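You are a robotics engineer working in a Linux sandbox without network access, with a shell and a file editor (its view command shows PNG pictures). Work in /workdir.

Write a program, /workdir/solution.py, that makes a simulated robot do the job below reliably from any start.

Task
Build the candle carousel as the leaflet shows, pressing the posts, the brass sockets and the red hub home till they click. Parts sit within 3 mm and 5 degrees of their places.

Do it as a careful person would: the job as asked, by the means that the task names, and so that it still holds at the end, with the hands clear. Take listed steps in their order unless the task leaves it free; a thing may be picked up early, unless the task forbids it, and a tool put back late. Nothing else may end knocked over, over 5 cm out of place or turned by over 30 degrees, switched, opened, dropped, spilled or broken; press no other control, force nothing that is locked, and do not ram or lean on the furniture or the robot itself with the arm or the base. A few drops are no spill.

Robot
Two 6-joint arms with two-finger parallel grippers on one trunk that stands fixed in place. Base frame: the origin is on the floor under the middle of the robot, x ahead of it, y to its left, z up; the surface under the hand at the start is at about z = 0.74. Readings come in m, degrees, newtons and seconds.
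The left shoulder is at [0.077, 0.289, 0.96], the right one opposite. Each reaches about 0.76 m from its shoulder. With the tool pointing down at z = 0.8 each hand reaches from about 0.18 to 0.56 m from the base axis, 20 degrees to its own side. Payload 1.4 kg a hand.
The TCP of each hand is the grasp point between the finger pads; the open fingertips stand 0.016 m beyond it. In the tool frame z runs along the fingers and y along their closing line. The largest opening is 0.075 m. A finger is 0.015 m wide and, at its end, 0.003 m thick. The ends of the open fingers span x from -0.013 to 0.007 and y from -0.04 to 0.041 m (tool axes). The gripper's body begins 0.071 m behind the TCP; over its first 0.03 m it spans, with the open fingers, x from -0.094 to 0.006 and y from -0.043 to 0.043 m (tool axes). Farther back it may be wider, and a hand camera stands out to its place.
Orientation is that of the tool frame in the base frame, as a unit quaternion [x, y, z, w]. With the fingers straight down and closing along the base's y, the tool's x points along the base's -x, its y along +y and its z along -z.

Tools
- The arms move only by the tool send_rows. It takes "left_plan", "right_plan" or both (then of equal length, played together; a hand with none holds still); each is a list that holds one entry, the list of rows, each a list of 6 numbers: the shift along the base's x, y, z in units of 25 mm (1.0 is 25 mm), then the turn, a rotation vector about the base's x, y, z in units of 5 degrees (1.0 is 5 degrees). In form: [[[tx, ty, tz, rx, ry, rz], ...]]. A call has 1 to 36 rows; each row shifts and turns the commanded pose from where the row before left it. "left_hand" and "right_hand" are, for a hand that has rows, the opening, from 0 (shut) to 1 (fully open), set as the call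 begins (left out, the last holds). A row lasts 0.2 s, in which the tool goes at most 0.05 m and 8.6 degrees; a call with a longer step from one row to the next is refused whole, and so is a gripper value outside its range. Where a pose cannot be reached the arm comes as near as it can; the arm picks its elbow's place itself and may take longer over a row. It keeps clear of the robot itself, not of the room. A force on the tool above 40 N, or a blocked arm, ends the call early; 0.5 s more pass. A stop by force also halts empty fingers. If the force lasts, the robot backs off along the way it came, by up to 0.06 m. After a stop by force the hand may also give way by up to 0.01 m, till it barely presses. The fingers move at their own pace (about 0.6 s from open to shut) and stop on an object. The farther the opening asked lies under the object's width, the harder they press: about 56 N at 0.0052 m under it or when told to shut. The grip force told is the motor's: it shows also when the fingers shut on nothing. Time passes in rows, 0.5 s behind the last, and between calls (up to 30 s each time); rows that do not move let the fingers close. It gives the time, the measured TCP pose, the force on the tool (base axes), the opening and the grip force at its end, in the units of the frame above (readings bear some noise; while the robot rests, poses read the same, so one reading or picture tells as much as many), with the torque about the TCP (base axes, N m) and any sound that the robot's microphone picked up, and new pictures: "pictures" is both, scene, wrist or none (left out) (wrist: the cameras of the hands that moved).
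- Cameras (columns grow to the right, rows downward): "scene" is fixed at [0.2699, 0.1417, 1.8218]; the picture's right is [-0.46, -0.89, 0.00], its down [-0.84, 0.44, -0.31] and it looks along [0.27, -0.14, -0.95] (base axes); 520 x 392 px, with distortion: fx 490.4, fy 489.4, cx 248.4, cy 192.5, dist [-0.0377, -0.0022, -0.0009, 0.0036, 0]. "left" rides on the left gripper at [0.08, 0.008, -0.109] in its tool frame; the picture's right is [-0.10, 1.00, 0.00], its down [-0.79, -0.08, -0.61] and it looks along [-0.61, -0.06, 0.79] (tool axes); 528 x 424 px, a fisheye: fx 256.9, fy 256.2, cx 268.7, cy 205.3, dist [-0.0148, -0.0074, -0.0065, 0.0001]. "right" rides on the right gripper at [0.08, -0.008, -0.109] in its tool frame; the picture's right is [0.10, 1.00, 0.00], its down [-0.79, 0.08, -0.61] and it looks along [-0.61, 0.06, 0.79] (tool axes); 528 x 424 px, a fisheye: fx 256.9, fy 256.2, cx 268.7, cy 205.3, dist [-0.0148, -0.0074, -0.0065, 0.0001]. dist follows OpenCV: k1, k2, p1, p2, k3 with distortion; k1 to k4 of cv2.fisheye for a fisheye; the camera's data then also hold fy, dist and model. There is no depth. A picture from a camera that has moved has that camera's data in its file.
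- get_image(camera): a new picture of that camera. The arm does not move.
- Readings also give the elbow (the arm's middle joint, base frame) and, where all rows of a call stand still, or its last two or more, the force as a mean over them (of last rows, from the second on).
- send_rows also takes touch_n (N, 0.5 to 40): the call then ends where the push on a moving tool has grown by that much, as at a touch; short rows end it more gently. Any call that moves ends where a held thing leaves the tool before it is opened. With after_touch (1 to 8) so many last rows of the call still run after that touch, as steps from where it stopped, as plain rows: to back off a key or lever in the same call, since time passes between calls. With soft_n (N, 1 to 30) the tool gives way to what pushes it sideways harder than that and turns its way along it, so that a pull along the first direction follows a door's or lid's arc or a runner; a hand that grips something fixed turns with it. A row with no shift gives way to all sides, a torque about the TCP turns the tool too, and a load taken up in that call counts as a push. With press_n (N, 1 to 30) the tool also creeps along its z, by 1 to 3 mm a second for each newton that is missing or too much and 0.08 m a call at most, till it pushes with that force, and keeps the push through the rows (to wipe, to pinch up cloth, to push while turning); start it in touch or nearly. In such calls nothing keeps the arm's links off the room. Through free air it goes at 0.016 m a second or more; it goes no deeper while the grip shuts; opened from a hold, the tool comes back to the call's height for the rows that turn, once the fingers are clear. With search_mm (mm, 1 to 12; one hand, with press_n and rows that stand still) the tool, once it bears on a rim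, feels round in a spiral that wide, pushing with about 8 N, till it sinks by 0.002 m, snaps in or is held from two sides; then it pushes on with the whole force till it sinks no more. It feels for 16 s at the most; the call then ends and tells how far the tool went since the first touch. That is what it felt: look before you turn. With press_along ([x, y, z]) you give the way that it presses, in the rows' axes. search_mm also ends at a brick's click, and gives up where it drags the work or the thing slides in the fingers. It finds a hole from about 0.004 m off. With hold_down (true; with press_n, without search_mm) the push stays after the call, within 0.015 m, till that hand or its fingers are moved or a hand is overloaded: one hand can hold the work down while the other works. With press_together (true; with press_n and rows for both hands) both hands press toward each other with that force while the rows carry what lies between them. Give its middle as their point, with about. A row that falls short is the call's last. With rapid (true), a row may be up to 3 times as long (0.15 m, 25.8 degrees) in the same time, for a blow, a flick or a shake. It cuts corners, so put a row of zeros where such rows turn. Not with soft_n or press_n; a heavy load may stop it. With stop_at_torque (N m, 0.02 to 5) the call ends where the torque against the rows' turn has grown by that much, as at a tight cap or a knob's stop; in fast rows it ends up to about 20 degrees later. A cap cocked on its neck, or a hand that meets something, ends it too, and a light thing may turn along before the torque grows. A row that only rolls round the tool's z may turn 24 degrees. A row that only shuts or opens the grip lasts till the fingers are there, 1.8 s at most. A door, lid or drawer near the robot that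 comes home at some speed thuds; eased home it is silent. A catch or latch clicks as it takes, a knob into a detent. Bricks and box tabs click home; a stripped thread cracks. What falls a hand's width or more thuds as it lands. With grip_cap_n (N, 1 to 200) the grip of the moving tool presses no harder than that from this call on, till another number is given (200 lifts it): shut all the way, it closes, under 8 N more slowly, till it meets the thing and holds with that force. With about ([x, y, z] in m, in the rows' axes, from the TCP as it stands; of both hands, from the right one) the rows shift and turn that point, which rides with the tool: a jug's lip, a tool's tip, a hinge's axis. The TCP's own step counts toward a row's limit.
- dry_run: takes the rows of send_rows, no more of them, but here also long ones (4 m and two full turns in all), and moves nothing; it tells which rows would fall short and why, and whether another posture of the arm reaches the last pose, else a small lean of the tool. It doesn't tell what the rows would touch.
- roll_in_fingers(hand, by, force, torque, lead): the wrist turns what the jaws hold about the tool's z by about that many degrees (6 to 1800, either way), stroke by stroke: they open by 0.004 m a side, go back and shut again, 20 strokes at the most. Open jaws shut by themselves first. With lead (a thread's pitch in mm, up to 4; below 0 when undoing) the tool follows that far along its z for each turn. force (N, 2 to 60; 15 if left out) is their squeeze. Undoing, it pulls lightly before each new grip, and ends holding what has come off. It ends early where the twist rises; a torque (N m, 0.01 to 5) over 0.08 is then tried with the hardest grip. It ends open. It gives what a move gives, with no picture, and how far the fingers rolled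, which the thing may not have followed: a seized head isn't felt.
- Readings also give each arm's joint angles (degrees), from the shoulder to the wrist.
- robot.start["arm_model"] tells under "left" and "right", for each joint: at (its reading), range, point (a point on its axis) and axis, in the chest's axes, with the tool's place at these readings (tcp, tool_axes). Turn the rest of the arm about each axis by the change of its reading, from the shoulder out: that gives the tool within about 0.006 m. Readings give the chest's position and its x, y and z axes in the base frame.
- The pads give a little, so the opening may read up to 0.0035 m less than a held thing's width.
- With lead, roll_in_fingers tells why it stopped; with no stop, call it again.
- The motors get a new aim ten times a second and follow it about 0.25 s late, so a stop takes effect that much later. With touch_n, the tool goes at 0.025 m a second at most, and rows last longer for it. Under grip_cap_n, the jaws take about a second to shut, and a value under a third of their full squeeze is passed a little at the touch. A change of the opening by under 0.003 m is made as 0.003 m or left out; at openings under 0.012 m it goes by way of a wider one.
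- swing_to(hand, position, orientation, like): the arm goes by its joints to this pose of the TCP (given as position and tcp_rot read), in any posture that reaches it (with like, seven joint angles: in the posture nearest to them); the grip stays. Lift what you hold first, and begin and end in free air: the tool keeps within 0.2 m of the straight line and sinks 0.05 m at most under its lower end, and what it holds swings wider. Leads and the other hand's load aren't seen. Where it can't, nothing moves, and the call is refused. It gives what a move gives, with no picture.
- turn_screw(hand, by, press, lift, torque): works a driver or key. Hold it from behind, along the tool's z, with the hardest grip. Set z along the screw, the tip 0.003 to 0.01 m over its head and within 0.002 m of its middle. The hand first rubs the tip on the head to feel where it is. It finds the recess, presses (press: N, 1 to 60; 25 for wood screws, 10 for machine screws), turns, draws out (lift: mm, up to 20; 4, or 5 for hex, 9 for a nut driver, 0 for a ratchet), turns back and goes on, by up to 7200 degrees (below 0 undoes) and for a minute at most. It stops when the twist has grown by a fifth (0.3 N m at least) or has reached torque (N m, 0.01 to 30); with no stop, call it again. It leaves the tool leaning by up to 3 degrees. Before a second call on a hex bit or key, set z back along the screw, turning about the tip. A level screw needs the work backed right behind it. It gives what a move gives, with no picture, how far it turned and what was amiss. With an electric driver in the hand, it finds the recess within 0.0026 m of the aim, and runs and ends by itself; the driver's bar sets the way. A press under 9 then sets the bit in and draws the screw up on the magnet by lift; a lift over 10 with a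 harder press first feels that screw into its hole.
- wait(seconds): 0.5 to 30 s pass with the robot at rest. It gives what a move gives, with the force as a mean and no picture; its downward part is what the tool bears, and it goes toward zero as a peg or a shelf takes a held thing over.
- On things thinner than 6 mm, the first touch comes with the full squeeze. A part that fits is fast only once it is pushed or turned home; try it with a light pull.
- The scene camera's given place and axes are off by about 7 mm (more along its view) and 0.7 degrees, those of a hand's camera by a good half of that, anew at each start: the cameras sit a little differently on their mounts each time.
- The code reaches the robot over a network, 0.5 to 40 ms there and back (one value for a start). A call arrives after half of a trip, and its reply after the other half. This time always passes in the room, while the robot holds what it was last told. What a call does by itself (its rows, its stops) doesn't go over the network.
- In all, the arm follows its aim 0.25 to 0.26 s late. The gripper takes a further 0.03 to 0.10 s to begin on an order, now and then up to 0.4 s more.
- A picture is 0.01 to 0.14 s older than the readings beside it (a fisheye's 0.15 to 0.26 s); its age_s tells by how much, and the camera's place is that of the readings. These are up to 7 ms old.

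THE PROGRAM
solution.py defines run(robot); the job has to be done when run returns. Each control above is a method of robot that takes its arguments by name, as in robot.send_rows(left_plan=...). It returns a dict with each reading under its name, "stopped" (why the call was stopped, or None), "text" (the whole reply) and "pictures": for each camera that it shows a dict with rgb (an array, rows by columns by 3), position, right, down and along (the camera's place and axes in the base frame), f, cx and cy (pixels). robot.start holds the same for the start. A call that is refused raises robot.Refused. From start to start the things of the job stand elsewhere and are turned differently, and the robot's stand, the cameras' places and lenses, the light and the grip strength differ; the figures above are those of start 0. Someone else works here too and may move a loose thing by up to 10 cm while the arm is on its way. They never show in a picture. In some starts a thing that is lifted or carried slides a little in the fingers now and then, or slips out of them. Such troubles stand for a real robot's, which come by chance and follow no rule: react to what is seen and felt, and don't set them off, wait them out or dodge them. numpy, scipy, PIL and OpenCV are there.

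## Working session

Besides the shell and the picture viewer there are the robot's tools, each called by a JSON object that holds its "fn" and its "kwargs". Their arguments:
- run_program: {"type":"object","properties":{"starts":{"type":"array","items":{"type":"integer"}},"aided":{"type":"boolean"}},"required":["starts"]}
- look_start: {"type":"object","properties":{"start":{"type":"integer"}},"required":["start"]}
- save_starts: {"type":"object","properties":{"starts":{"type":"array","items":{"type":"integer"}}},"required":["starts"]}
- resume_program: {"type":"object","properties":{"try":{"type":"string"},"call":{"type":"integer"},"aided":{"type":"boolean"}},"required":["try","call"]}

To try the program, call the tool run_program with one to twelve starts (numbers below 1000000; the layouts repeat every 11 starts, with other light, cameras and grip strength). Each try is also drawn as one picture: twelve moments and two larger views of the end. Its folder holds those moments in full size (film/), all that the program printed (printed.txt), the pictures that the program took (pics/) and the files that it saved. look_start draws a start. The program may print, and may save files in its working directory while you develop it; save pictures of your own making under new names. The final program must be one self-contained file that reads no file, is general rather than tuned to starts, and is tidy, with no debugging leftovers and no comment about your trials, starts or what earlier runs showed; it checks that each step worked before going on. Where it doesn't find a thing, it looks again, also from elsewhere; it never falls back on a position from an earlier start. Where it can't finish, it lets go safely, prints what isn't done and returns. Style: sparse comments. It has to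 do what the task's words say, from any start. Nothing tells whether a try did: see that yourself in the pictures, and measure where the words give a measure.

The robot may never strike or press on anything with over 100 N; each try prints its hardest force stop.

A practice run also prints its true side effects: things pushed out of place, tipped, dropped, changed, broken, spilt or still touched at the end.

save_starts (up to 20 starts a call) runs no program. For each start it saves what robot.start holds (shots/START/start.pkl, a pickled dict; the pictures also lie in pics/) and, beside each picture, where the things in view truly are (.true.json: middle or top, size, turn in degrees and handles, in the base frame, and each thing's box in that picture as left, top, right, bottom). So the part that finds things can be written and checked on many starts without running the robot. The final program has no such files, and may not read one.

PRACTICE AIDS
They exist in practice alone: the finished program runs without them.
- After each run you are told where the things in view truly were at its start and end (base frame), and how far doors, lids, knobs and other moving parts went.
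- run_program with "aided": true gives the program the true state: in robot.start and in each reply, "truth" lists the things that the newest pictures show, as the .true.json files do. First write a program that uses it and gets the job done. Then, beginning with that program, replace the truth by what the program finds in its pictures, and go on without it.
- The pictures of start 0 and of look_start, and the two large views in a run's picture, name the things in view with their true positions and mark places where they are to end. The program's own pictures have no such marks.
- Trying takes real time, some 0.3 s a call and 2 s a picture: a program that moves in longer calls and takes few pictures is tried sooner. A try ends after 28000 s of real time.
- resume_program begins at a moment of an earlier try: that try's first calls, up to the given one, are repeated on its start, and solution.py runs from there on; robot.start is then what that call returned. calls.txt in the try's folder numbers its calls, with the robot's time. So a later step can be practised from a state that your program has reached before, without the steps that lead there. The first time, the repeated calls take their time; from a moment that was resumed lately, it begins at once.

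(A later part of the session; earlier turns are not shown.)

```bash
cd /workdir; cat src/70_job.py
```

```text
# ---------------------------------------------------------------- taking and fitting

BEST_PLACE = np.array([0.46, -0.01])
# Once these stick in their holes they are not drawn out again, as they would lift the turntable along.
LIFTS_ROTOR = ('hub', 'vane')
SPIN_AT = {'tree': np.array([0, 0, 17.5]) * MM, 'vane': np.array([14, 0, 15]) * MM}


def grips_for(kind, pitches=range(24, 62, 2), rolls=(0,), backs=(0,)):
    """Tool poses in a part's frame: as the fingers come, once they have squared the part, and how each is liked."""
    best, options = 28 if kind.press else 38, []
    for (i, at), pitch, roll, back in product(enumerate(kind.grips), pitches, rolls if kind.turns else (0,), backs):
        tool, square = tool_turn(0.0, pitch * DEG) @ pose(-PAD - UP * (kind.back + back * MM)), 90 * round(roll / 90)
        dislike = 0.06 * min(abs(pitch - best), 40) + 0.5 * i + 0.2 * back + 0.04 * abs(roll - square)
        options.append((*(place(*at) @ pose(turn=(r * DEG, 0, 0)) @ tool for r in (roll, square)), -dislike * MM))
    return [np.array(column) for column in zip(*options)]


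def lying_grips(kind):
    return grips_for(kind, range(24, 74, 4), (0, -15, 15, -30, 30), (0, 2.5, 5))


def trailed(T, handle, shift):
    """Where the base ends when a point of it is drawn along: it swings in behind that point like a trailer."""
    for _ in range(10):
        at, lever = apply(T, handle), T[:3, :3] @ handle * [1, 1, 0]
        T = pose(at + shift / 10, 0.08 * np.cross(lever, shift) / (lever @ lever + 0.075 ** 2)) @ shifted(T, -at)
    return T


class Fitter(Bench):
    """The handling of one part."""

    def __init__(self, robot):
        super().__init__(robot)
        self.pressed, self.drawn_to = set(), None

    # -------------------------------------------------------- planning

    def rate(self, arm, part, at, grips, rise, fitting=False, press=False, span=60):
        """For each grip, the best of the part's equal turns at a pose: its merit and the part's pose."""
        kind = KINDS[part.kind]
        bearing = heading(at[:3, 3] - arm.chain.points[0]) - heading(at[:3, 0])
        turns = np.array(kind.turns or np.arange(-span, span + 1, 10))
        spots = at @ pose(turn=np.outer(turns * DEG + (0 if kind.turns else bearing), UP))
        tools = (spots[None] @ grips[:, None]).reshape(-1, 4, 4)
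        merit, k = np.full(len(tools), -1.0), np.flatnonzero(tools[:, 2, 2] < -0.2)
        if len(k):
            (q, reach), (high, high_reach) = arm.posture(tools[k]), arm.posture(backed(tools[k], rise))
            commands = q - arm.error(q)
            reach = np.min([reach, high_reach, (arm.leeway(commands) / (2 * MM) + 1) * DEG], 0)
            ease = -0.003 * np.abs(q[:, 4] - np.pi / 2) - 0.008 * ramp(high[:, 2], 60 * DEG, 20 * DEG)
            if fitting:
                # A stretched arm cannot be moved finely.
                reach = np.minimum(reach, q[:, 2] - (22 if part.kind == 'vane' else 37) * DEG)
                ease -= 0.014 * (part.kind == 'vane') * ramp((high - arm.error(high))[:, 2], 46 * DEG, 35 * DEG)
            if press:
                # The command of a hard push lies far beyond the tool.
                reach = np.minimum(reach, 72 * DEG - q[:, 3])
                ease -= 0.4 * np.maximum(0.012 - arm.leeway(commands + arm.give(arm.chain.jacobian(q), -28 * UP)), 0)
            ease -= 0.005 * ramp(reach, 12 * DEG, 3 * DEG)
            k, q, high, ease = (a[reach > 3 * DEG] for a in (k, q, high, ease))
        if len(k):
            with left_out(part, self.fence):
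                gaps = [arm.room(q + (high - q) * t, kind.opening, cap=0.016) for t in (0, 0.5, 1)]
            merit[k] = ease + np.min(gaps, 0) + 0.3 * np.mean(gaps, 0)
        merit = merit.reshape(len(grips), -1)
        points = apply(inverse(grips), np.vstack([s.balls[:, :3] for s in part.solids]))
        own = np.min([s.distance(points).min(1) for s in arm.solids], 0)
        return np.minimum(merit.max(1), own + 0.005), spots[merit.argmax(1)]

    def plan(self, arm, part, goal, press=False):
        """The grip, in the part's frame, that leaves most room where the part is and at its goal; and that room."""
        kind, lying = KINDS[part.kind], part.pose()[2, 2] < 0.97
        (grips, held, liking), span = (lying_grips(kind), 180) if lying else (grips_for(kind), 60)
        taking, spots = self.rate(arm, part, part.pose(), grips, 0.03, span=span)
        fitting, k = np.full(len(grips), -1.0), (taking >= -5 * MM) & (overhang(part, held) < (0 if press else 1))
        k[taking.argmax()] |= not k.any()
        fitting[k] = self.rate(arm, part, goal, held[k], kind.depth + 0.015, True, press)[0]
        taking = np.minimum(taking, 4 * MM if lying else 1)
        i = (np.minimum(taking, fitting) + 0.2 * (taking + fitting) + liking).argmax()
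        note('plan', part.kind, i, taking[i] * 1000, fitting[i] * 1000)
        return inverse(part.pose()) @ spots[i] @ grips[i], min(taking[i], fitting[i])

    def firm(self, part):
        return overhang(part, inverse(part.local())) < 2.5 * MM

    def aim(self, arm, part, host, seat):
        """The seat, turned to suit the grip that the hand has; None if no turn suits it."""
        kind, grip = KINDS[part.kind], inverse(part.local())
        ahead = place(yaw=0 if kind.turns else -heading(-grip[:3, 0]) / DEG)
        press = kind.press and host.rides_on(self.base)
        merit, spots = self.rate(arm, part, host.pose() @ seat, (ahead @ grip)[None], kind.depth + 0.015, True, press)
        note('aim', merit * 1000, grip[2, 0])
        # The camera has to see the part from the side.
        if merit[0] > -6 * MM and grip[2, 0] < -0.1 and (self.firm(part) or not press):
            return inverse(host.pose()) @ spots[0] @ ahead

    def way_in(self, arm, poses):
        """Postures for these tool poses, led by the roomy one from which a straight line goes to the first."""
        q, reach = arm.posture(np.array(poses))
        if reach.min() < -2 * DEG:
            raise Trouble(f'the {arm.side} arm cannot reach that far')
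        return np.vstack([arm.way_out(q[0], arm.room), q])

    # -------------------------------------------------------- taking

    def grasp(self, arm, part, grip):
        kind, home = KINDS[part.kind], self.root(part)
        fallen = home is part and not self.stands(part)

        def above(height):
            return backed(part.pose() @ grip, height)

        arm.withdraw()
        arm.set_width(kind.opening)
        self.go(arm, self.way_in(arm, [above(0.022), above(0)]))
        self.look(arm.side, part)
        seen = self.shares.get(part, 0.4)
        arm.line(above(0.022))
        self.look(arm.side, part)
        if max(seen, self.shares.get(part, 0.5)) < (0.45 if fallen else 0.3):
            self.lose(part)
            raise Trouble(f'the {part.kind} is not in its place')
        arm.settle(above(0.02), PAD, np.array([1, 1, 0.2, 0.05, 0.05, 0.05]), 2 * MM)
        arm.line(above(0.001), 0.03)
        for height in (0, 1.5 * MM, 3 * MM):
            self.look(arm.side, part)
            arm.settle(above(height), PAD, np.array([1, 1, 0.7, 0.04, 0.04, 0.04]), 1 * MM)
            note('grip miss', arm.miss(above(0), PAD) * U)
            held = inverse(arm.pose()) @ part.pose()
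            arm.set_width(0)
            note('width', arm.width)
            if abs(arm.width + MM - kind.width) < (3 * MM if home is not part else 0.5 * kind.width + 2 * MM):
                break
            arm.set_width(kind.opening)
            home.loosen(spread(2, 0, 0, 1))
            if fallen:
                self.lose(part)
            if fallen or height > 2 * MM:
                raise Trouble(f'the {part.kind} was not gripped')
        # The pads centre the part and square it to themselves.
        spot = min((np.array(at[:3]) * MM for at in kind.grips), key=lambda at: norm(at - apply(grip, PAD)))
        across = np.round(0.72 * grip[:3, 1]) if kind.turns else held[1, :3] * [1, 1, 0]
        square = pose(turn=np.cross(held[:3, :3] @ unit(across), [0, 1, 0])) @ held
        part.put(arm, shifted(square, apply(held, spot) * [1, 0, 1] - apply(square, spot)),
                 spread(0, 0, 0, 3 * (part.kind in HOLE_PERIOD)))
        self.slide(part)
        self.refusals = 0
        if home is not part:
            home.loosen(spread(2, 0, 0, 1))

    def draw_vane(self, arm, part, seat):
        """Eases a vane's peg out of the rack. A drooping vane jams there, so its blade is raised first."""
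        rack, start, peg = self.things['rack'], arm.pose(), part.pose() @ place(z=-8)
        for tilt in (3, 4.5, 2, 3.5, 5.5):
            upright = peg @ pose(turn=(0, -tilt * DEG, 0)) @ inverse(peg) @ start
            arm.line(shifted(upright, UP * MM), 0.01, free=False)
            arm.line(shifted(upright, UP * 0.013), 0.015, free=False)
            saved, spot = self.world.save(), apply(inverse(rack.pose()), peg[:3, 3])
            rack.loosen(spread(3, 4, 2, 2))
            self.fit(self.shot(arm.side), rack.group())
            rise = apply(rack.pose(), spot)[2] - peg[2, 3]
            self.world.restore(saved)
            note('drawn', tilt, rise * 1000, arm.miss(upright, PAD) * U)
            if rise < 4 * MM:
                return
            arm.line(start, 0.015, free=False)
        self.release(arm, part, rack, seat)
        raise Trouble('the vane sticks in the rack')

    def take(self, arm, part, grip):
        source, seat = part.parent, part.local()
        self.grasp(arm, part, grip)
        height = arm.pose()[2, 3] + max(0.032, (KINDS[part.kind].depth + 0.01) * source.rides_on(self.base))
        if source is self.things['rack']:
            self.draw_vane(arm, part, seat)
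        arm.line(shifted(arm.pose(), UP * (height - arm.pose()[2, 3])), 0.03, free=False)
        self.look(arm.side, part)
        note('in hand', self.world.x[part.k] * U, self.shares.get(part))

    # -------------------------------------------------------- fitting

    def jostle(self, host, amount=1.0):
        """Allows for the host's having been touched."""
        self.root(host).loosen(spread(1, 0, 0, 0.5) * amount)
        if host.rides_on(self.turntable):
            self.turntable.loosen(spread(0.2, 0, 0.4, 3) * amount)

    def release(self, arm, part, host, seat):
        kind = KINDS[part.kind]
        part.put(host, seat, spread(0.5, 3, 2, 4 if part.kind in HOLE_PERIOD or kind.turns else 0))
        arm.set_width(kind.opening)
        self.jostle(host, 2)
        arm.line(shifted(arm.pose(), UP * 0.032), 0.04)

    def insert(self, arm, part, host, seat, entered=False):
        """Brings a held part to its seat and lets go of it there, or a little short of it if it binds."""
        kind, watched = KINDS[part.kind], False
        weights, press = np.array([1, 1, 0, 0.015, 0.015, kind.lever]), kind.press and host.rides_on(self.base)

        def goal(height):
            return shifted(host.pose() @ seat, UP * height) @ inverse(part.local())

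        def tip():
            return apply(part.local(), UP * kind.tip)

        def miss(height):
            return arm.miss(goal(height), tip())

        def look(both):
            self.world.focus = apply(host.pose() @ seat, UP * (kind.tip + kind.depth + 0.005))
            self.look(arm.side, host, part)
            seen = self.shares.get(part, 0)
            if both and watched:
                if part.parent is arm:
                    self.slide(part, 0.4)
                self.glance(arm.other.side, host, part)
            return max(seen, self.shares.get(part, 0))

        def hover(gate, height):
            back = arm.fall(tip())[:3] * [1, 1, 0] * min(height, 8 * MM)
            arm.line(shifted(goal(gate + height), -back), 0.03, free=miss(gate)[2] < -2 * MM)

        def line_up(gate, bias):
            for i in range(5):
                look(both=i % 2 == 0)
                if press and not self.firm(part):
                    raise Trouble(f'the {part.kind} has slid to the fingertips')
                off = miss(gate - 0.7 * MM)
                aside = norm((off + arm.fall(tip()) * off[2] + np.r_[bias, 0, 0, 0]) * weights)
                note('hover', off * U, aside * 1000)
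                if aside > 5 * MM or norm(off[3:5]) > 2.5 * DEG or not 1.5 * MM < -off[2] < 10 * MM:
                    hover(gate, 13 * MM)
                    hover(gate, 5 * MM)
                    continue
                arm.settle(shifted(goal(gate - 0.7 * MM), bias), tip(), weights, 0.45 * MM, falling=True)
                if aside < 1.1 * MM:
                    break
            off = miss(gate)
            return -0.012 < off[2] < 0 and norm((off + arm.fall(tip()) * off[2])[:2]) < 3.5 * MM

        def over_hole():
            return norm(miss(0)[:2]) < 8 * MM

        def push(force):
            """A part that the hand holds askew binds in its hole, so the push leans toward the hole's axis."""
            aside = miss(0)[:3] * [1, 1, 0]
            if over_hole() and not arm.clicked:
                arm.push(tip(), 0.2 * force * ramp(norm(aside), 0.7 * MM, 3.5 * MM) * unit(aside) - force * UP)

        def enter(gate):
            note('aligned', (miss(gate) + arm.fall(tip()) * (miss(gate)[2] - 0.7 * MM)) * U, miss(gate)[2] * 1000)
            arm.dip(tip(), (4.5 if gate == kind.gates[-1] else 9) * MM - miss(gate)[2])
            note('dip', miss(gate) * U)
            if miss(gate)[2] < 3 * MM and self.firm(part):
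                arm.wiggle(tip())
                note('wiggle', miss(gate) * U)
            for force in (19, 27) if press else (8,):
                if (1 if force > 20 else 0) * MM < miss(gate)[2] < 3.5 * MM and self.firm(part):
                    push(force)
                    note('pushed', miss(gate) * U)
            self.jostle(host)
            return arm.clicked or miss(gate)[2] > 3.5 * MM and over_hole()

        def pass_gate(gate):
            for attempt in range(7):
                hover(gate, 5 * MM)
                bias = np.array(polar((0.5 + 0.15 * attempt) * (attempt > 1), 137 * attempt, 0)[:3]) * MM
                if line_up(gate, bias) and enter(gate):
                    return
                self.slide(part, 0.4)
                arm.line(shifted(arm.pose(), UP * max(miss(gate)[2] + 0.012, 0)), 0.03, free=False)
            raise Trouble(f'the {part.kind} does not go in')

        def bring_home():
            if not arm.clicked and not (press and part.kind == 'socket'):
                arm.line(goal(-1.5 * MM), 0.015, free=False)
            note('down', miss(0) * U)
            for force in (19, 25, 30, 35) if press else ():
                push(force)
            for _ in range(2):
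                if not press and miss(0)[2] < -1 * MM:
                    arm.wiggle(tip())
            note('seated', miss(0) * U, self.world.x[part.k] * U)
            allowed = 3.5 * MM if part.kind == 'vane' else kind.gates[-1] - 3 * MM if press else 0.6 * kind.gates[-1]
            if -miss(0)[2] > allowed or not over_hole():
                raise Trouble(f'the {part.kind} does not go home')

        if not entered:
            above = kind.depth + 0.015
            way = self.way_in(arm, [goal(height) for height in (above, 0, max(above, 0.032), above - 0.01)])
            mouth = apply(host.pose() @ seat, UP * (kind.tip + kind.depth))
            marks = mouth + np.array([(0, 0, 2), (0, 0, 6), (12, 0, 8), (-12, 0, 8), (0, 12, 8), (0, -12, 8)]) * MM
            watched = self.watch(arm.other, marks, part, way)
            self.go(arm, way)
            self.slide(part, 0.5)
            look(both=False)
            if norm(miss(above)[:3]) > 0.02:
                arm.line(goal(above))
                look(both=False)
        arm.clicked = False
        try:
            for gate in () if entered else kind.gates:
                pass_gate(gate)
            bring_home()
        except Trouble:
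            stuck = part.kind in LIFTS_ROTOR and over_hole() and miss(kind.depth)[2] > 6 * MM
            if not (stuck or press and arm.clicked):
                self.refusals += 1
                raise
        short = 0 if arm.clicked else max(-miss(0)[2], 0)
        if press and arm.clicked or entered and short < 2 * MM:
            self.pressed.add(part)
        self.release(arm, part, host, shifted(seat, UP * short / 2))
        seen = look(both=True)
        note('placed', part.kind, self.world.x[part.k] * U, seen, part.pose()[:3, 3] * 1000)
        if seen < 0.35 and not (press and arm.clicked):
            self.lose(part)

    def press_again(self, arm, part, host, holes):
        """Takes a new grip on a part that stands in its hole without being home, and presses it."""
        seat = min((place(*hole) for hole in holes), key=lambda seat: norm((seat - part.local())[:3, 3]))
        self.grasp(arm, part, self.plan(arm, part, host.pose() @ seat, KINDS[part.kind].press)[0])
        yaw = heading((inverse(host.pose()) @ part.pose())[:3, 0])
        self.insert(arm, part, host, pose(seat[:3, 3], UP * yaw), entered=True)

    def sits(self, part, host, holes):
        """Whether a part is seen to sit in one of these places, and was pressed home if it has to be."""
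        if not part.known or part.parent is not host:
            return False
        if KINDS[part.kind].press or part in self.pressed:
            return part in self.pressed
        # The cameras tell the height of a part's middle better than that of its end.
        T, middle = part.local(), part.corners().mean(0)
        at = np.r_[T[:2, 3], (apply(T, middle) - middle)[2]]
        return any(norm(at - np.array(hole[:3]) * MM) < 3.2 * MM for hole in holes) and T[2, 2] > np.cos(5 * DEG)

    def vacant(self, host, seats, part):
        taken = [b.local()[:3, 3] for b in host.group() if b.parent is host and b is not part]
        return [seat for seat in seats
                if all(norm(t[:2] - seat[:2, 3]) > 8 * MM or abs(t[2] - seat[2, 3]) > 0.02 for t in taken)]

    def gaps(self, points, apart_from):
        """How far each point is from all that stands on the table."""
        bodies = [b for b in self.world.bodies if b.present() and b.rides_on(self.table) and not b.rides_on(apart_from)]
        return np.min([s.distance(apply(inverse(b.pose()), points)) for b in bodies for s in b.solids if s.hides], 0)

    # -------------------------------------------------------- turning the work to the hands

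    def draw_base(self):
        """Slides the base, by its pin or by a part pressed into it, to where both arms reach all of it well."""
        if self.drawn_to is None or norm(self.base.pose()[:3, 3] - self.drawn_to) > 0.03:
            for _ in range(3):
                plan = self.plan_drag(self.arms['right'])
                if plan is None:
                    break
                self.drag(self.arms['right'], *plan)
            self.drawn_to = self.base.pose()[:3, 3]

    def plan_drag(self, arm):
        """The handle, the grip on it and the shift that do most good; None if none does much."""
        base, start = self.base, self.base.pose()

        def gap(middles):
            return self.gaps(middles + UP * 0.01, base) - base.solids[0].radius

        offsets = np.stack(np.meshgrid(*[np.linspace(-0.08, 0.08, 33)] * 2), -1).reshape(-1, 2)
        shifts = np.c_[BEST_PLACE + offsets - start[:2, 3], np.zeros(len(offsets))]
        gaps = gap(start[:3, 3] + np.linspace(0, 1, 9)[:, None, None] * shifts)
        least = min(gaps[0, 0] - MM, 0.012)
        cost = norm(offsets * [1.5, 1], axis=1) + 2 * np.maximum(0.04 - gaps[-1], 0) + (gaps.min(0) < least)
        wanted, options = shifts[cost.argmin()] * (cost.min() < 1), []

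        def fault(T):
            return norm((T - start)[:3, 3] - wanted) + 0.15 * max(abs(wrap(heading(T[:3, 0]))) - 10 * DEG, 0)

        handles = [b for b in self.pressed if b.parent is base] if self.turntable.parent is base else [self.pin]
        for handle, shift in product(handles, (wanted, wanted / 2)):
            end = trailed(start, handle.local()[:3, 3], shift)
            if fault(start) - fault(end) > 0.02 and gap(end[None, :3, 3])[0] > least:
                grips = grips_for(KINDS[handle.kind])[0]
                merit, spots = self.rate(arm, handle, handle.pose(), grips, 0.03)
                q, reach = arm.posture(shifted(spots @ grips, shift))
                with supposed(base, self.table, self.level(end)), left_out(handle, self.fence):
                    merit = np.where(reach > 3 * DEG, np.minimum(merit, arm.room(q, KINDS[handle.kind].opening)), -1)
                note('draw', shift * 1000, handle.kind, merit.max() * 1000, fault(start), fault(end))
                if merit.max() > 0:
                    grip = inverse(handle.pose()) @ (spots @ grips)[merit.argmax()]
                    options.append((fault(end) - 3 * min(merit.max(), 6 * MM), (handle, grip, shift)))
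        return min(options, key=lambda option: option[0])[1] if options else None

    def drag(self, arm, handle, grip, shift):
        base, seat = self.base, handle.local()
        self.grasp(arm, handle, grip)
        start, held_at, goal = base.pose(), handle.pose()[:3, 3], shifted(arm.pose(), shift)
        try:
            for force in (2, 7, 12):
                if arm.miss(goal, PAD)[:3] @ unit(shift) > 0.012:
                    arm.line(goal, 0.03, free=False, force=force * unit(shift))
            arm.send(np.linspace(arm.command, arm.idle(arm.q), 4)[1:])
        finally:
            end = trailed(start, seat[:3, 3], (handle.pose()[:3, 3] - held_at) * [1, 1, 0])
            base.put(self.table, self.level(end), spread(4, 0.2, 0.1, 6), seat)
            handle.put(base, seat, spread(0.2, 0.2, 0.3, 0))
        arm.set_width(KINDS[handle.kind].opening)
        arm.line(shifted(arm.pose(), UP * 0.032), 0.04)
        self.look(arm.side, base)
        note('base now', self.world.x[base.k] * U, base.pose()[:3, 3] * 1000, heading(base.pose()[:3, 0]) / DEG)

    def spin(self, arm, host, turn, ideal):
        """Turns the turntable by up to `turn`, with the open fingers either side of a tree or a vane."""
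        rotor, handles = self.turntable, [b for b in host.group() if b.parent is host and b.known and b.kind in SPIN_AT]
        if not handles:
            return False
        kind, point = KINDS[handles[0].kind], SPIN_AT[handles[0].kind]
        opening = kind.width + (0.009 if host is rotor else 0.016)

        def tools(angle, k):
            spots = np.array([apply(h.pose(), point) for h in handles]) - host.pose()[:3, 3]
            yaw = ideal + np.pi * (host is rotor) + share[k] * (wrap(heading(spots[which[k]].T) - ideal) + angle)
            pads = host.pose()[:3, 3] + apply(pose(turn=UP * angle), spots[which[k]])
            return shifted(tool_turn(yaw, pitch[k]), pads) @ pose(-PAD)

        radius = norm(apply(handles[0].local(), point)[:2])
        lag = np.sign(turn) * (0.7 * (opening - kind.width) + 2 * MM) / radius
        options = np.meshgrid(range(len(handles)), np.arange(40, 62, 5) * DEG, (0.3, 0.5, 0.7))
        which, pitch, share = (a.ravel() for a in options)
        alive, least, nominal, reached = np.arange(len(which)), np.ones(len(which)), rotor.nominal, 0
        for angle in np.linspace(0, turn + lag, int(abs(turn + lag) / (6 * DEG)) + 2):
            q, reach = arm.posture(np.concatenate([tools(angle, alive), shifted(tools(angle, alive), UP * 0.025)]))
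            rotor.nominal = nominal @ pose(turn=UP * angle)
            with left_out(self.fence):
                gaps = np.where(reach > 4 * DEG, arm.room(q, opening, cap=0.01), -1).reshape(2, -1).min(0)
            rotor.nominal = nominal
            if gaps.max() < 2 * MM:
                break
            least[alive] = np.minimum(least[alive], gaps)
            alive, reached = alive[gaps >= 2 * MM], angle
        note('spin', turn / DEG, reached / DEG, lag / DEG, least[alive].max() * 1000)
        if abs(reached) < abs(lag) + 12 * DEG:
            return False
        k = alive[[(least[alive] + 0.002 * share[alive]).argmax()]]
        self.park(arm.other)
        arm.withdraw()
        arm.set_width(opening)
        self.go(arm, self.way_in(arm, [shifted(tools(0, k)[0], UP * 0.025)]))
        self.look(arm.side, host)
        arm.line(shifted(tools(0, k)[0], UP * 0.025))
        self.look(arm.side, host)
        arm.settle(shifted(tools(0, k)[0], UP * 0.025), PAD, np.array([1, 1, 0.2, 0.05, 0.05, 0.05]), 1.5 * MM)
        arm.line(tools(0, k)[0], 0.03)
        arm.glide(np.concatenate([tools(reached * t, k) for t in eased(abs(reached) / (25 * DEG))]))
        arm.line(tools(reached - 0.7 * lag, k)[0], 0.02)
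        rotor.put(rotor.parent, rotor.local() @ pose(turn=UP * (reached - lag)), spread(0.3, 0.3, 0.5, 7))
        self.jostle(host)
        arm.line(shifted(arm.pose(), UP * 0.028), 0.04)
        self.look(arm.side, host)
        note('spun', self.world.x[rotor.k] * U)
        return True

    def present(self, arm, part, host, holes):
        """Turns one of the empty holes to where the arm reaches it well, and gives its seat."""
        if len(holes) == 1:
            return place(*holes[0])
        if host is self.turntable:
            ideal, slack, limit = heading(self.base.pose()[:3, 0]) + 175 * DEG, 35 * DEG, 60 * DEG
        else:
            ideal, slack, limit = heading(host.pose()[:3, 3] - arm.chain.points[0]) - 8 * DEG, 15 * DEG, 40 * DEG
        seats = self.vacant(host, [place(*hole) for hole in holes], part)
        for spins_left in range(3 * (part.parent is not arm), -1, -1):
            turns = np.array([wrap(ideal - heading(host.pose()[:3, :3] @ (s[:3, 3] * [1, 1, 0]))) for s in seats])
            i = (np.abs(turns) - 0.3 * turns * (np.abs(turns) > limit)).argmin()
            note('present', turns / DEG)
            if abs(turns[i]) < slack or not spins_left or not self.spin(arm, host, turns[i], ideal):
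                return seats[i]
```

```bash
cd /workdir; cat src/80_run.py
```

```text
# ---------------------------------------------------------------- the job

ATTEMPTS = 20


def resting(part, down):
    """The pose in which a part lies over the origin with this direction of its own pointing down."""
    down = unit(np.array(down, float))
    T = pose(turn=unit(np.cross(down, -UP) + [0, 1e-6, 0]) * np.arccos(-down[2]))
    corners = apply(T, part.corners())
    return shifted(T, -np.r_[(corners.min(0) + corners.max(0))[:2] / 2, corners[:, 2].min()])


class Job(Fitter):
    """The leaflet's steps, and what to do when one of them goes wrong."""

    def __init__(self, robot):
        super().__init__(robot)
        self.fitted, self.leniency = set(), 0

    def steps(self):
        """Each part, what it goes on, and the places open to it."""
        stock, base = self.stock, self.base
        return [*[(part, base, [hole]) for part, hole in zip(stock['post'], POST_HOLES)],
                (self.turntable, base, [(0, 0, 26.6)]),
                *[(part, self.turntable, TREE_HOLES) for part in stock['tree']],
                (self.things['bar'], base, [(0, 0, 152.6)]),
                *[(part, base, [hole]) for part, hole in zip(stock['socket'], SOCKET_HOLES)],
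                *[(part, socket, [(0, 0, 5.4)]) for part, socket in zip(stock['candle'], stock['socket'])],
                (self.hub, self.turntable, [(0, 0, 153.5)]),
                *[(part, self.hub, VANE_HOLES) for part in stock['vane']]]

    def free_slots(self, part):
        """The empty places for such a part in the tray or the rack, the nearest first."""
        holder, seats = self.slots.get(part.kind, (self.table, []))
        seats = sorted(self.vacant(holder, seats, part), key=lambda s: norm((holder.pose() @ s - part.pose())[:3, 3]))
        return [(holder, seat) for seat in seats]

    # -------------------------------------------------------- finding a fallen part

    def guesses(self, part, shots, middle, radius):
        """Poses on the table in which the pictures suggest that a part lies, the likeliest first."""
        region, found = middle[[0, 0, 1, 1]] + radius * np.array([-1, 1, -1, 1]), []
        for down in KINDS[part.kind].rests:
            T = resting(part, down)
            step = np.clip(0.25 / np.abs(apply(T, part.corners())[:, :2]).max(), 4, 15)
            yaws = np.arange(0, 360, step) if abs(T[2, 2]) < 0.99 or KINDS[part.kind].turns else [0]
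            found += [guess for shot in shots for guess in shot.candidates(part, T, region, yaws)]
        return [T for _, T in sorted(found, key=lambda guess: -guess[0])]

    def weigh(self, part, shots, least):
        """Fits a part to the pictures, one after the other. Tells how much they speak for it."""
        results = []
        for shot in sorted(shots, key=lambda shot: norm((shot.camera.pose() - part.pose())[:3, 3])):
            part.loosen(spread(0.7, 0.7, 0, 0))
            results += shot.match([part])
        shares, counts = np.transpose(results)
        note('guess', part.parent.kind, part.pose()[:3, 3] * 1000, part.pose()[:3, 2], shares, counts)
        middle = apply(part.pose(), part.corners().mean(0)[None])
        apart = part.parent is not self.table or self.gaps(middle, part)[0] > 0
        return (shares - least) @ np.sqrt(counts) - 0.3 if apart else -np.inf

    def discover(self, part, shots, seats, poses, least):
        """Tries these seats and these poses on the table against the pictures, and keeps the best if it is good."""
        saved, centre, tried = self.world.save(), part.corners().mean(0), []
        for parent, nominal in seats + [(self.table, inverse(self.table.pose()) @ T) for T in poses[:40]]:
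            about = pose(centre, -Rotation.from_matrix(nominal[:3, :3]).as_rotvec())
            doubt = (spread(5, 2.5, 9, 14), about) if parent is self.table else (spread(0.5, 3, 2, 3), None)
            part.put(parent, nominal, *doubt)
            tried.append((self.weigh(part, shots, least), parent is not self.table, self.world.save()))
            self.world.restore(saved)
        best = 0, saved
        for _, seated, state in sorted(tried, key=lambda t: -t[0] - 9 * t[1])[:len(seats) + 8]:
            self.world.restore(state)
            if part.kind in HOLE_PERIOD and part.pose()[2, 2] > 0.99:
                turn = max((shot.best_turn(part, HOLE_PERIOD[part.kind]) for shot in shots), key=lambda t: t[1])[0]
                part.put(part.parent, part.local() @ place(yaw=turn), spread(1, 1, 1, 4))
            doubt = spread(1, 1, 3, 3) * (not seated), pose(centre)
            part.loosen(*doubt)
            merit = self.weigh(part, shots, least - 0.06 * seated)
            if merit > best[0]:
                part.loosen(*doubt)
                best = merit, self.world.save()
        self.world.restore(best[1])
        note('discovered', part.known, best[0], part.parent.kind, part.pose()[:3, 3] * 1000, part.pose()[:3, 2])
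        return part.known

    def seek(self, part, host, holes):
        """Looks for a lost part, first from where the hands are, and checks each lead closely from three sides."""
        seats = self.free_slots(part) + [(host, s) for s in self.vacant(host, [place(*hole) for hole in holes], part)]
        last, centre, dismissed = ground(self.world, part.pose()[None, :3, 3])[0], part.corners().mean(0), []
        offsets = [None, (0, 0), (0.08, 0.1), (0.08, -0.1), (-0.08, -0.1), (-0.08, 0.1), (0, 0.24), (0, -0.24)]
        for i, offset in enumerate(offsets):
            for arm in self.arms.values() if i > 1 else ():
                self.park(arm)
            shots = self.peer_at(last + [*offset, 0], part, wide=True) if offset else [*map(self.scan, self.arms)]
            shots.append(self.scan('scene'))
            poses = [T for T in self.guesses(part, shots, last, 0.25 + 0.03 * i)
                     if all(norm(apply(T, centre) - lead) > 0.025 for lead in dismissed)]
            if self.discover(part, shots, seats, poses, 0.45):
                lead, shots, first = apply(part.pose(), centre), [], part.pose()
                part.put(self.table, inverse(self.table.pose()) @ first, np.zeros(6))
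                for _ in range(3):
                    shots += self.peer_at(lead, part, shots)
                self.lose(part)
                near = [(b, seat) for b, seat in seats if norm(apply(b.pose() @ seat, centre) - lead) < 0.04]
                poses = [first] + self.guesses(part, shots[:1], lead, 0.035)
                if shots and self.discover(part, shots, near, poses, 0.52):
                    return
                dismissed.append(lead)
        raise Lost(f'the {part.kind} cannot be found')

    # -------------------------------------------------------- laying a part down

    def clear_spot(self, arm, part):
        """A free place on the table that both this arm and the part's own arm reach."""
        points = np.array([(x, y, TABLE) for x in np.arange(0.32, 0.6, 0.02) for y in np.arange(-0.42, 0.43, 0.02)])
        spans = [(points - a.chain.points[0]).T for a in (arm, self.arms[KINDS[part.kind].side])]
        strain = [abs(np.hypot(*s[:2]) - 0.38) + 0.4 * np.maximum(abs(heading(s)) - 35 * DEG, 0) for s in spans]
        wanted = 0.06 + np.ptp(part.corners(), axis=0).max() / 2
        return points[(np.minimum(self.gaps(points + UP * 0.01, part), wanted) - 0.3 * np.max(strain, 0)).argmax()]

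    def rests_at(self, part, spot):
        return np.array([pose(spot, UP * yaw * DEG) @ resting(part, down)
                         for down in KINDS[part.kind].rests for yaw in range(0, 360, 30)])

    def layings(self, arm, part, grip, rests, count):
        """Postures that set a part down in or near one of these rests, and how far each is off; the least first."""
        off = np.linspace(0, 1, count) ** 2 * 130 * DEG
        T, middle = rests[RANDOM.integers(len(rests), size=count)], part.corners().mean(0)
        if not KINDS[part.kind].turns:
            T = T @ pose(turn=np.outer(RANDOM.uniform(-np.pi, np.pi, count), UP))
        T = T @ pose(middle, unit(RANDOM.standard_normal((count, 3))) * off[:, None]) @ pose(-middle)
        hand = np.vstack([arm.corners(), *[f.corners() + (0, s * (KINDS[part.kind].width / 2 + 4 * MM), 0)
                                           for f, s in zip(arm.fingers, (-1, 1))]])
        lowest, hand_lowest = apply(T, part.corners())[..., 2].min(1), apply(T @ grip, hand)[..., 2].min(1) + MM
        tools = shifted(T @ grip, np.outer(TABLE - np.minimum(lowest, hand_lowest), UP))
        k = (tools[:, 2, 2] < -0.3) & (lowest - hand_lowest < 0.012 + 0.006 * off)
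        if not k.any():
            return np.zeros((0, 6)), off[k]
        q, reach = arm.posture(tools[k])
        free = (reach > 8 * DEG) & (arm.leeway(q) > 0.012)
        return q[free], off[k][free]

    def lay(self, arm, part, rests):
        opening = arm.width + 0.01
        q = self.layings(arm, part, inverse(part.local()), rests, 3000)[0][:200]
        with left_out(part):
            q = q[arm.room(q, opening, floor=0) > 6 * MM] if len(q) else q
        if not len(q):
            raise Trouble(f'there is no room to lay the {part.kind} down')
        goal = arm.chain.forward(q[0])[0]
        self.go(arm, self.way_in(arm, [shifted(goal, UP * 0.035), goal]))
        arm.line(shifted(goal, UP * 0.015))
        arm.line(goal, 0.02, free=False)
        self.lose(part)
        arm.set_width(opening)
        arm.line(shifted(arm.pose(), UP * 0.02 - arm.pose()[:3, 2] * 0.03), 0.04)
        arm.line(shifted(arm.pose(), UP * 0.03))

    def put_down(self, arm, part):
        """Returns a held part to the tray or the rack, or else to the table."""
        for holder, seat in self.free_slots(part) if self.refusals < 4 else ():
            seat = self.aim(arm, part, holder, seat)
            if seat is not None:
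                return self.insert(arm, part, holder, seat)
        self.lay(arm, part, self.rests_at(part, self.clear_spot(arm, part))[:12])

    def turn_over(self, part, goals):
        """Picks a fallen part up any way it can be had, and lays it so that it can be gripped for one of the goals."""
        kind = KINDS[part.kind]
        own, grips, held = self.arms[kind.side], *lying_grips(kind)[:2]
        grips = grips[np.max([self.rate(own, part, T, held, kind.depth + 0.015, True)[0] for T in goals], 0) > 2 * MM]
        coming, held, liking = grips_for(kind, range(-180, 180, 15), range(-180, 180, 15), (0, 4))
        for arm in (own, own.other) if len(grips) else ():
            merit, spots = self.rate(arm, part, part.pose(), coming, 0.03, span=180)
            k = np.argsort(-np.minimum(merit, 4 * MM) - liking)[:60]
            k = k[merit[k] > max(min(merit.max(), 4 * MM) - 3 * MM, -3 * MM - self.leniency)]
            if len(k):
                rests = self.rests_at(part, self.clear_spot(arm, part))
                rooms = np.array([min(self.rate(own, part, T, grips, 0.03, span=180)[0].max(), 4 * MM) for T in rests])
                rests = rests[rooms >= rooms.max() - MM]
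                off = [self.layings(arm, part, grip, rests, 400)[1].min(initial=np.pi) for grip in held[k]]
                i = k[np.argmin(np.array(off) - 100 * (np.minimum(merit, 4 * MM) + liking)[k])]
                note('turn over', arm.side, merit[i] * 1000, len(rests), rooms.max() * 1000, min(off) / DEG)
                self.take(arm, part, inverse(part.pose()) @ spots[i] @ coming[i])
                return self.lay(arm, part, rests)
        raise Trouble(f'the {part.kind} lies where it cannot be gripped')

    # -------------------------------------------------------- one step

    def fetch(self, arm, part, goal):
        """Takes a part in a grip that suits its goal, or else brings it to where such a grip can be had."""
        press, slots = KINDS[part.kind].press, self.free_slots(part)
        grip, room = self.plan(arm, part, goal, press)
        by_way_of = None
        for holder, seat in slots:
            if room < 2 * MM:
                with supposed(part, holder, seat):
                    onward = self.plan(arm, part, goal, press)[1]
                other_grip, there = self.plan(arm, part, holder.pose() @ seat) if onward > room + 2 * MM else (None, -1)
                if min(onward, there) > room + 2 * MM:
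                    grip, room, by_way_of = other_grip, min(onward, there), (holder, seat)
        if room < -MM and part.parent is self.table:
            return self.turn_over(part, [goal] + [holder.pose() @ seat for holder, seat in slots[:1]])
        if room < -5 * MM - self.leniency:
            raise NoRoom(f'there is no room to fit the {part.kind}')
        self.take(arm, part, grip)
        seat = by_way_of and self.aim(arm, part, *by_way_of)
        if seat is not None:
            self.insert(arm, part, by_way_of[0], seat)

    def fit_part(self, index):
        for turn in range(7):
            part, host, holes = self.steps()[index]
            arm = self.arms[KINDS[part.kind].side]
            if not part.known:
                self.seek(part, host, holes)
            if self.sits(part, host, holes):
                return self.fitted.add(part)
            if part.parent is arm and self.refusals < 2:
                seat = self.aim(arm, part, host, self.present(arm, part, host, holes))
                if seat is not None:
                    self.insert(arm, part, host, seat)
                    continue
            if part.parent in self.arms.values():
                self.put_down(part.parent, part)
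                continue
            self.draw_base()
            if part.parent is host and (part.kind in LIFTS_ROTOR or KINDS[part.kind].press and turn != 4):
                self.press_again(arm, part, host, holes)
                continue
            seat = self.present(arm, part, host, holes)
            try:
                self.fetch(arm, part, host.pose() @ seat)
            except NoRoom:
                # Another part of the kind goes first, which frees a place to move this one to.
                queue = self.stock.get(part.kind, [part])
                at = queue.index(part)
                if at + 1 == len(queue) or queue[at + 1] in self.fitted:
                    raise
                queue.insert(at + 1 + turn, queue.pop(at))
        raise Trouble(f'the {part.kind} does not get into its place')

    def recover(self):
        """Gets the hands clear after a mishap and learns anew where everything is."""
        for arm in self.arms.values():
            arm.send(arm.idle(arm.q)[None])
            part = self.load(arm)
            if part and arm.width < 0.4 * KINDS[part.kind].width:
                self.lose(part)
            if self.load(arm):
                self.glance(arm.side, part)
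            elif arm.gripping:
                arm.set_width(arm.width + 0.016)
        for name in self.cameras:
            self.scan(name)
        for arm in self.arms.values():
            arm.withdraw()
        self.survey()

    def persist(self, action, *args):
        """Tries an action again and again, making do with a little less room for the fingers each time."""
        for attempt in range(ATTEMPTS):
            self.leniency = min(attempt, 7) * MM
            try:
                if attempt:
                    self.recover()
                return action(*args)
            except (Trouble, ValueError, LookupError) as trouble:
                note('TROUBLE', trouble, *[f.name for f in __import__('traceback').extract_tb(trouble.__traceback__)][-3:])
                if attempt + 1 == ATTEMPTS or isinstance(trouble, Lost):
                    raise Trouble(trouble) from trouble

    def inspect(self):
        """Looks the carousel over from both sides and above, and forgets the loose parts that are not seen there."""
        views = []
        for arm, way in ((self.arms['left'], 1), (self.arms['right'], -1)):
            over = shifted(tool_turn(-way * 50 * DEG, 25 * DEG), self.base.pose()[:3, 3] + UP * 0.2)
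            self.view(arm, [shifted(over, np.array([-0.8, way, 0]) * away) for away in (0.15, 0.18, 0.21)])
        for name in self.cameras:
            self.look(name, self.base)
            views.append(self.shares)
        for part in [p for p in self.fitted if p.kind in ('tree', 'candle', 'vane')]:
            shares = [view[part] for view in views if part in view]
            if shares and max(shares) < min(0.16 * len(shares), 0.3):
                self.fitted.remove(part)
                self.lose(part)

    def undone(self):
        return [index for index, (part, _, _) in enumerate(self.steps()) if part not in self.fitted]

    def build(self):
        if self.missing:
            self.persist(self.park, self.arms['left'])
            self.persist(self.survey, 6)
        for _ in range(2):
            for index in self.undone():
                self.persist(self.fit_part, index)
            self.persist(self.inspect)
            if not self.undone():
                return

    def clear_away(self):
        """Lets go of whatever the hands hold and takes them out of the way."""
        for arm in self.arms.values():
            with suppress(Trouble):
                self.persist(lambda: self.load(arm) and self.put_down(arm, self.load(arm)))
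            with suppress(Trouble):
                if arm.gripping:
                    arm.set_width(arm.width + 0.016)
                self.persist(self.park, arm)


def run(robot):
    job = Job(robot)
    try:
        job.build()
    except Trouble as trouble:
        print('Gave up:', trouble)
    job.clear_away()
    undone = [job.steps()[index][0].kind for index in job.undone()]
    print('Not fitted: ' + ', '.join(undone) if undone else 'The carousel is built.')
```

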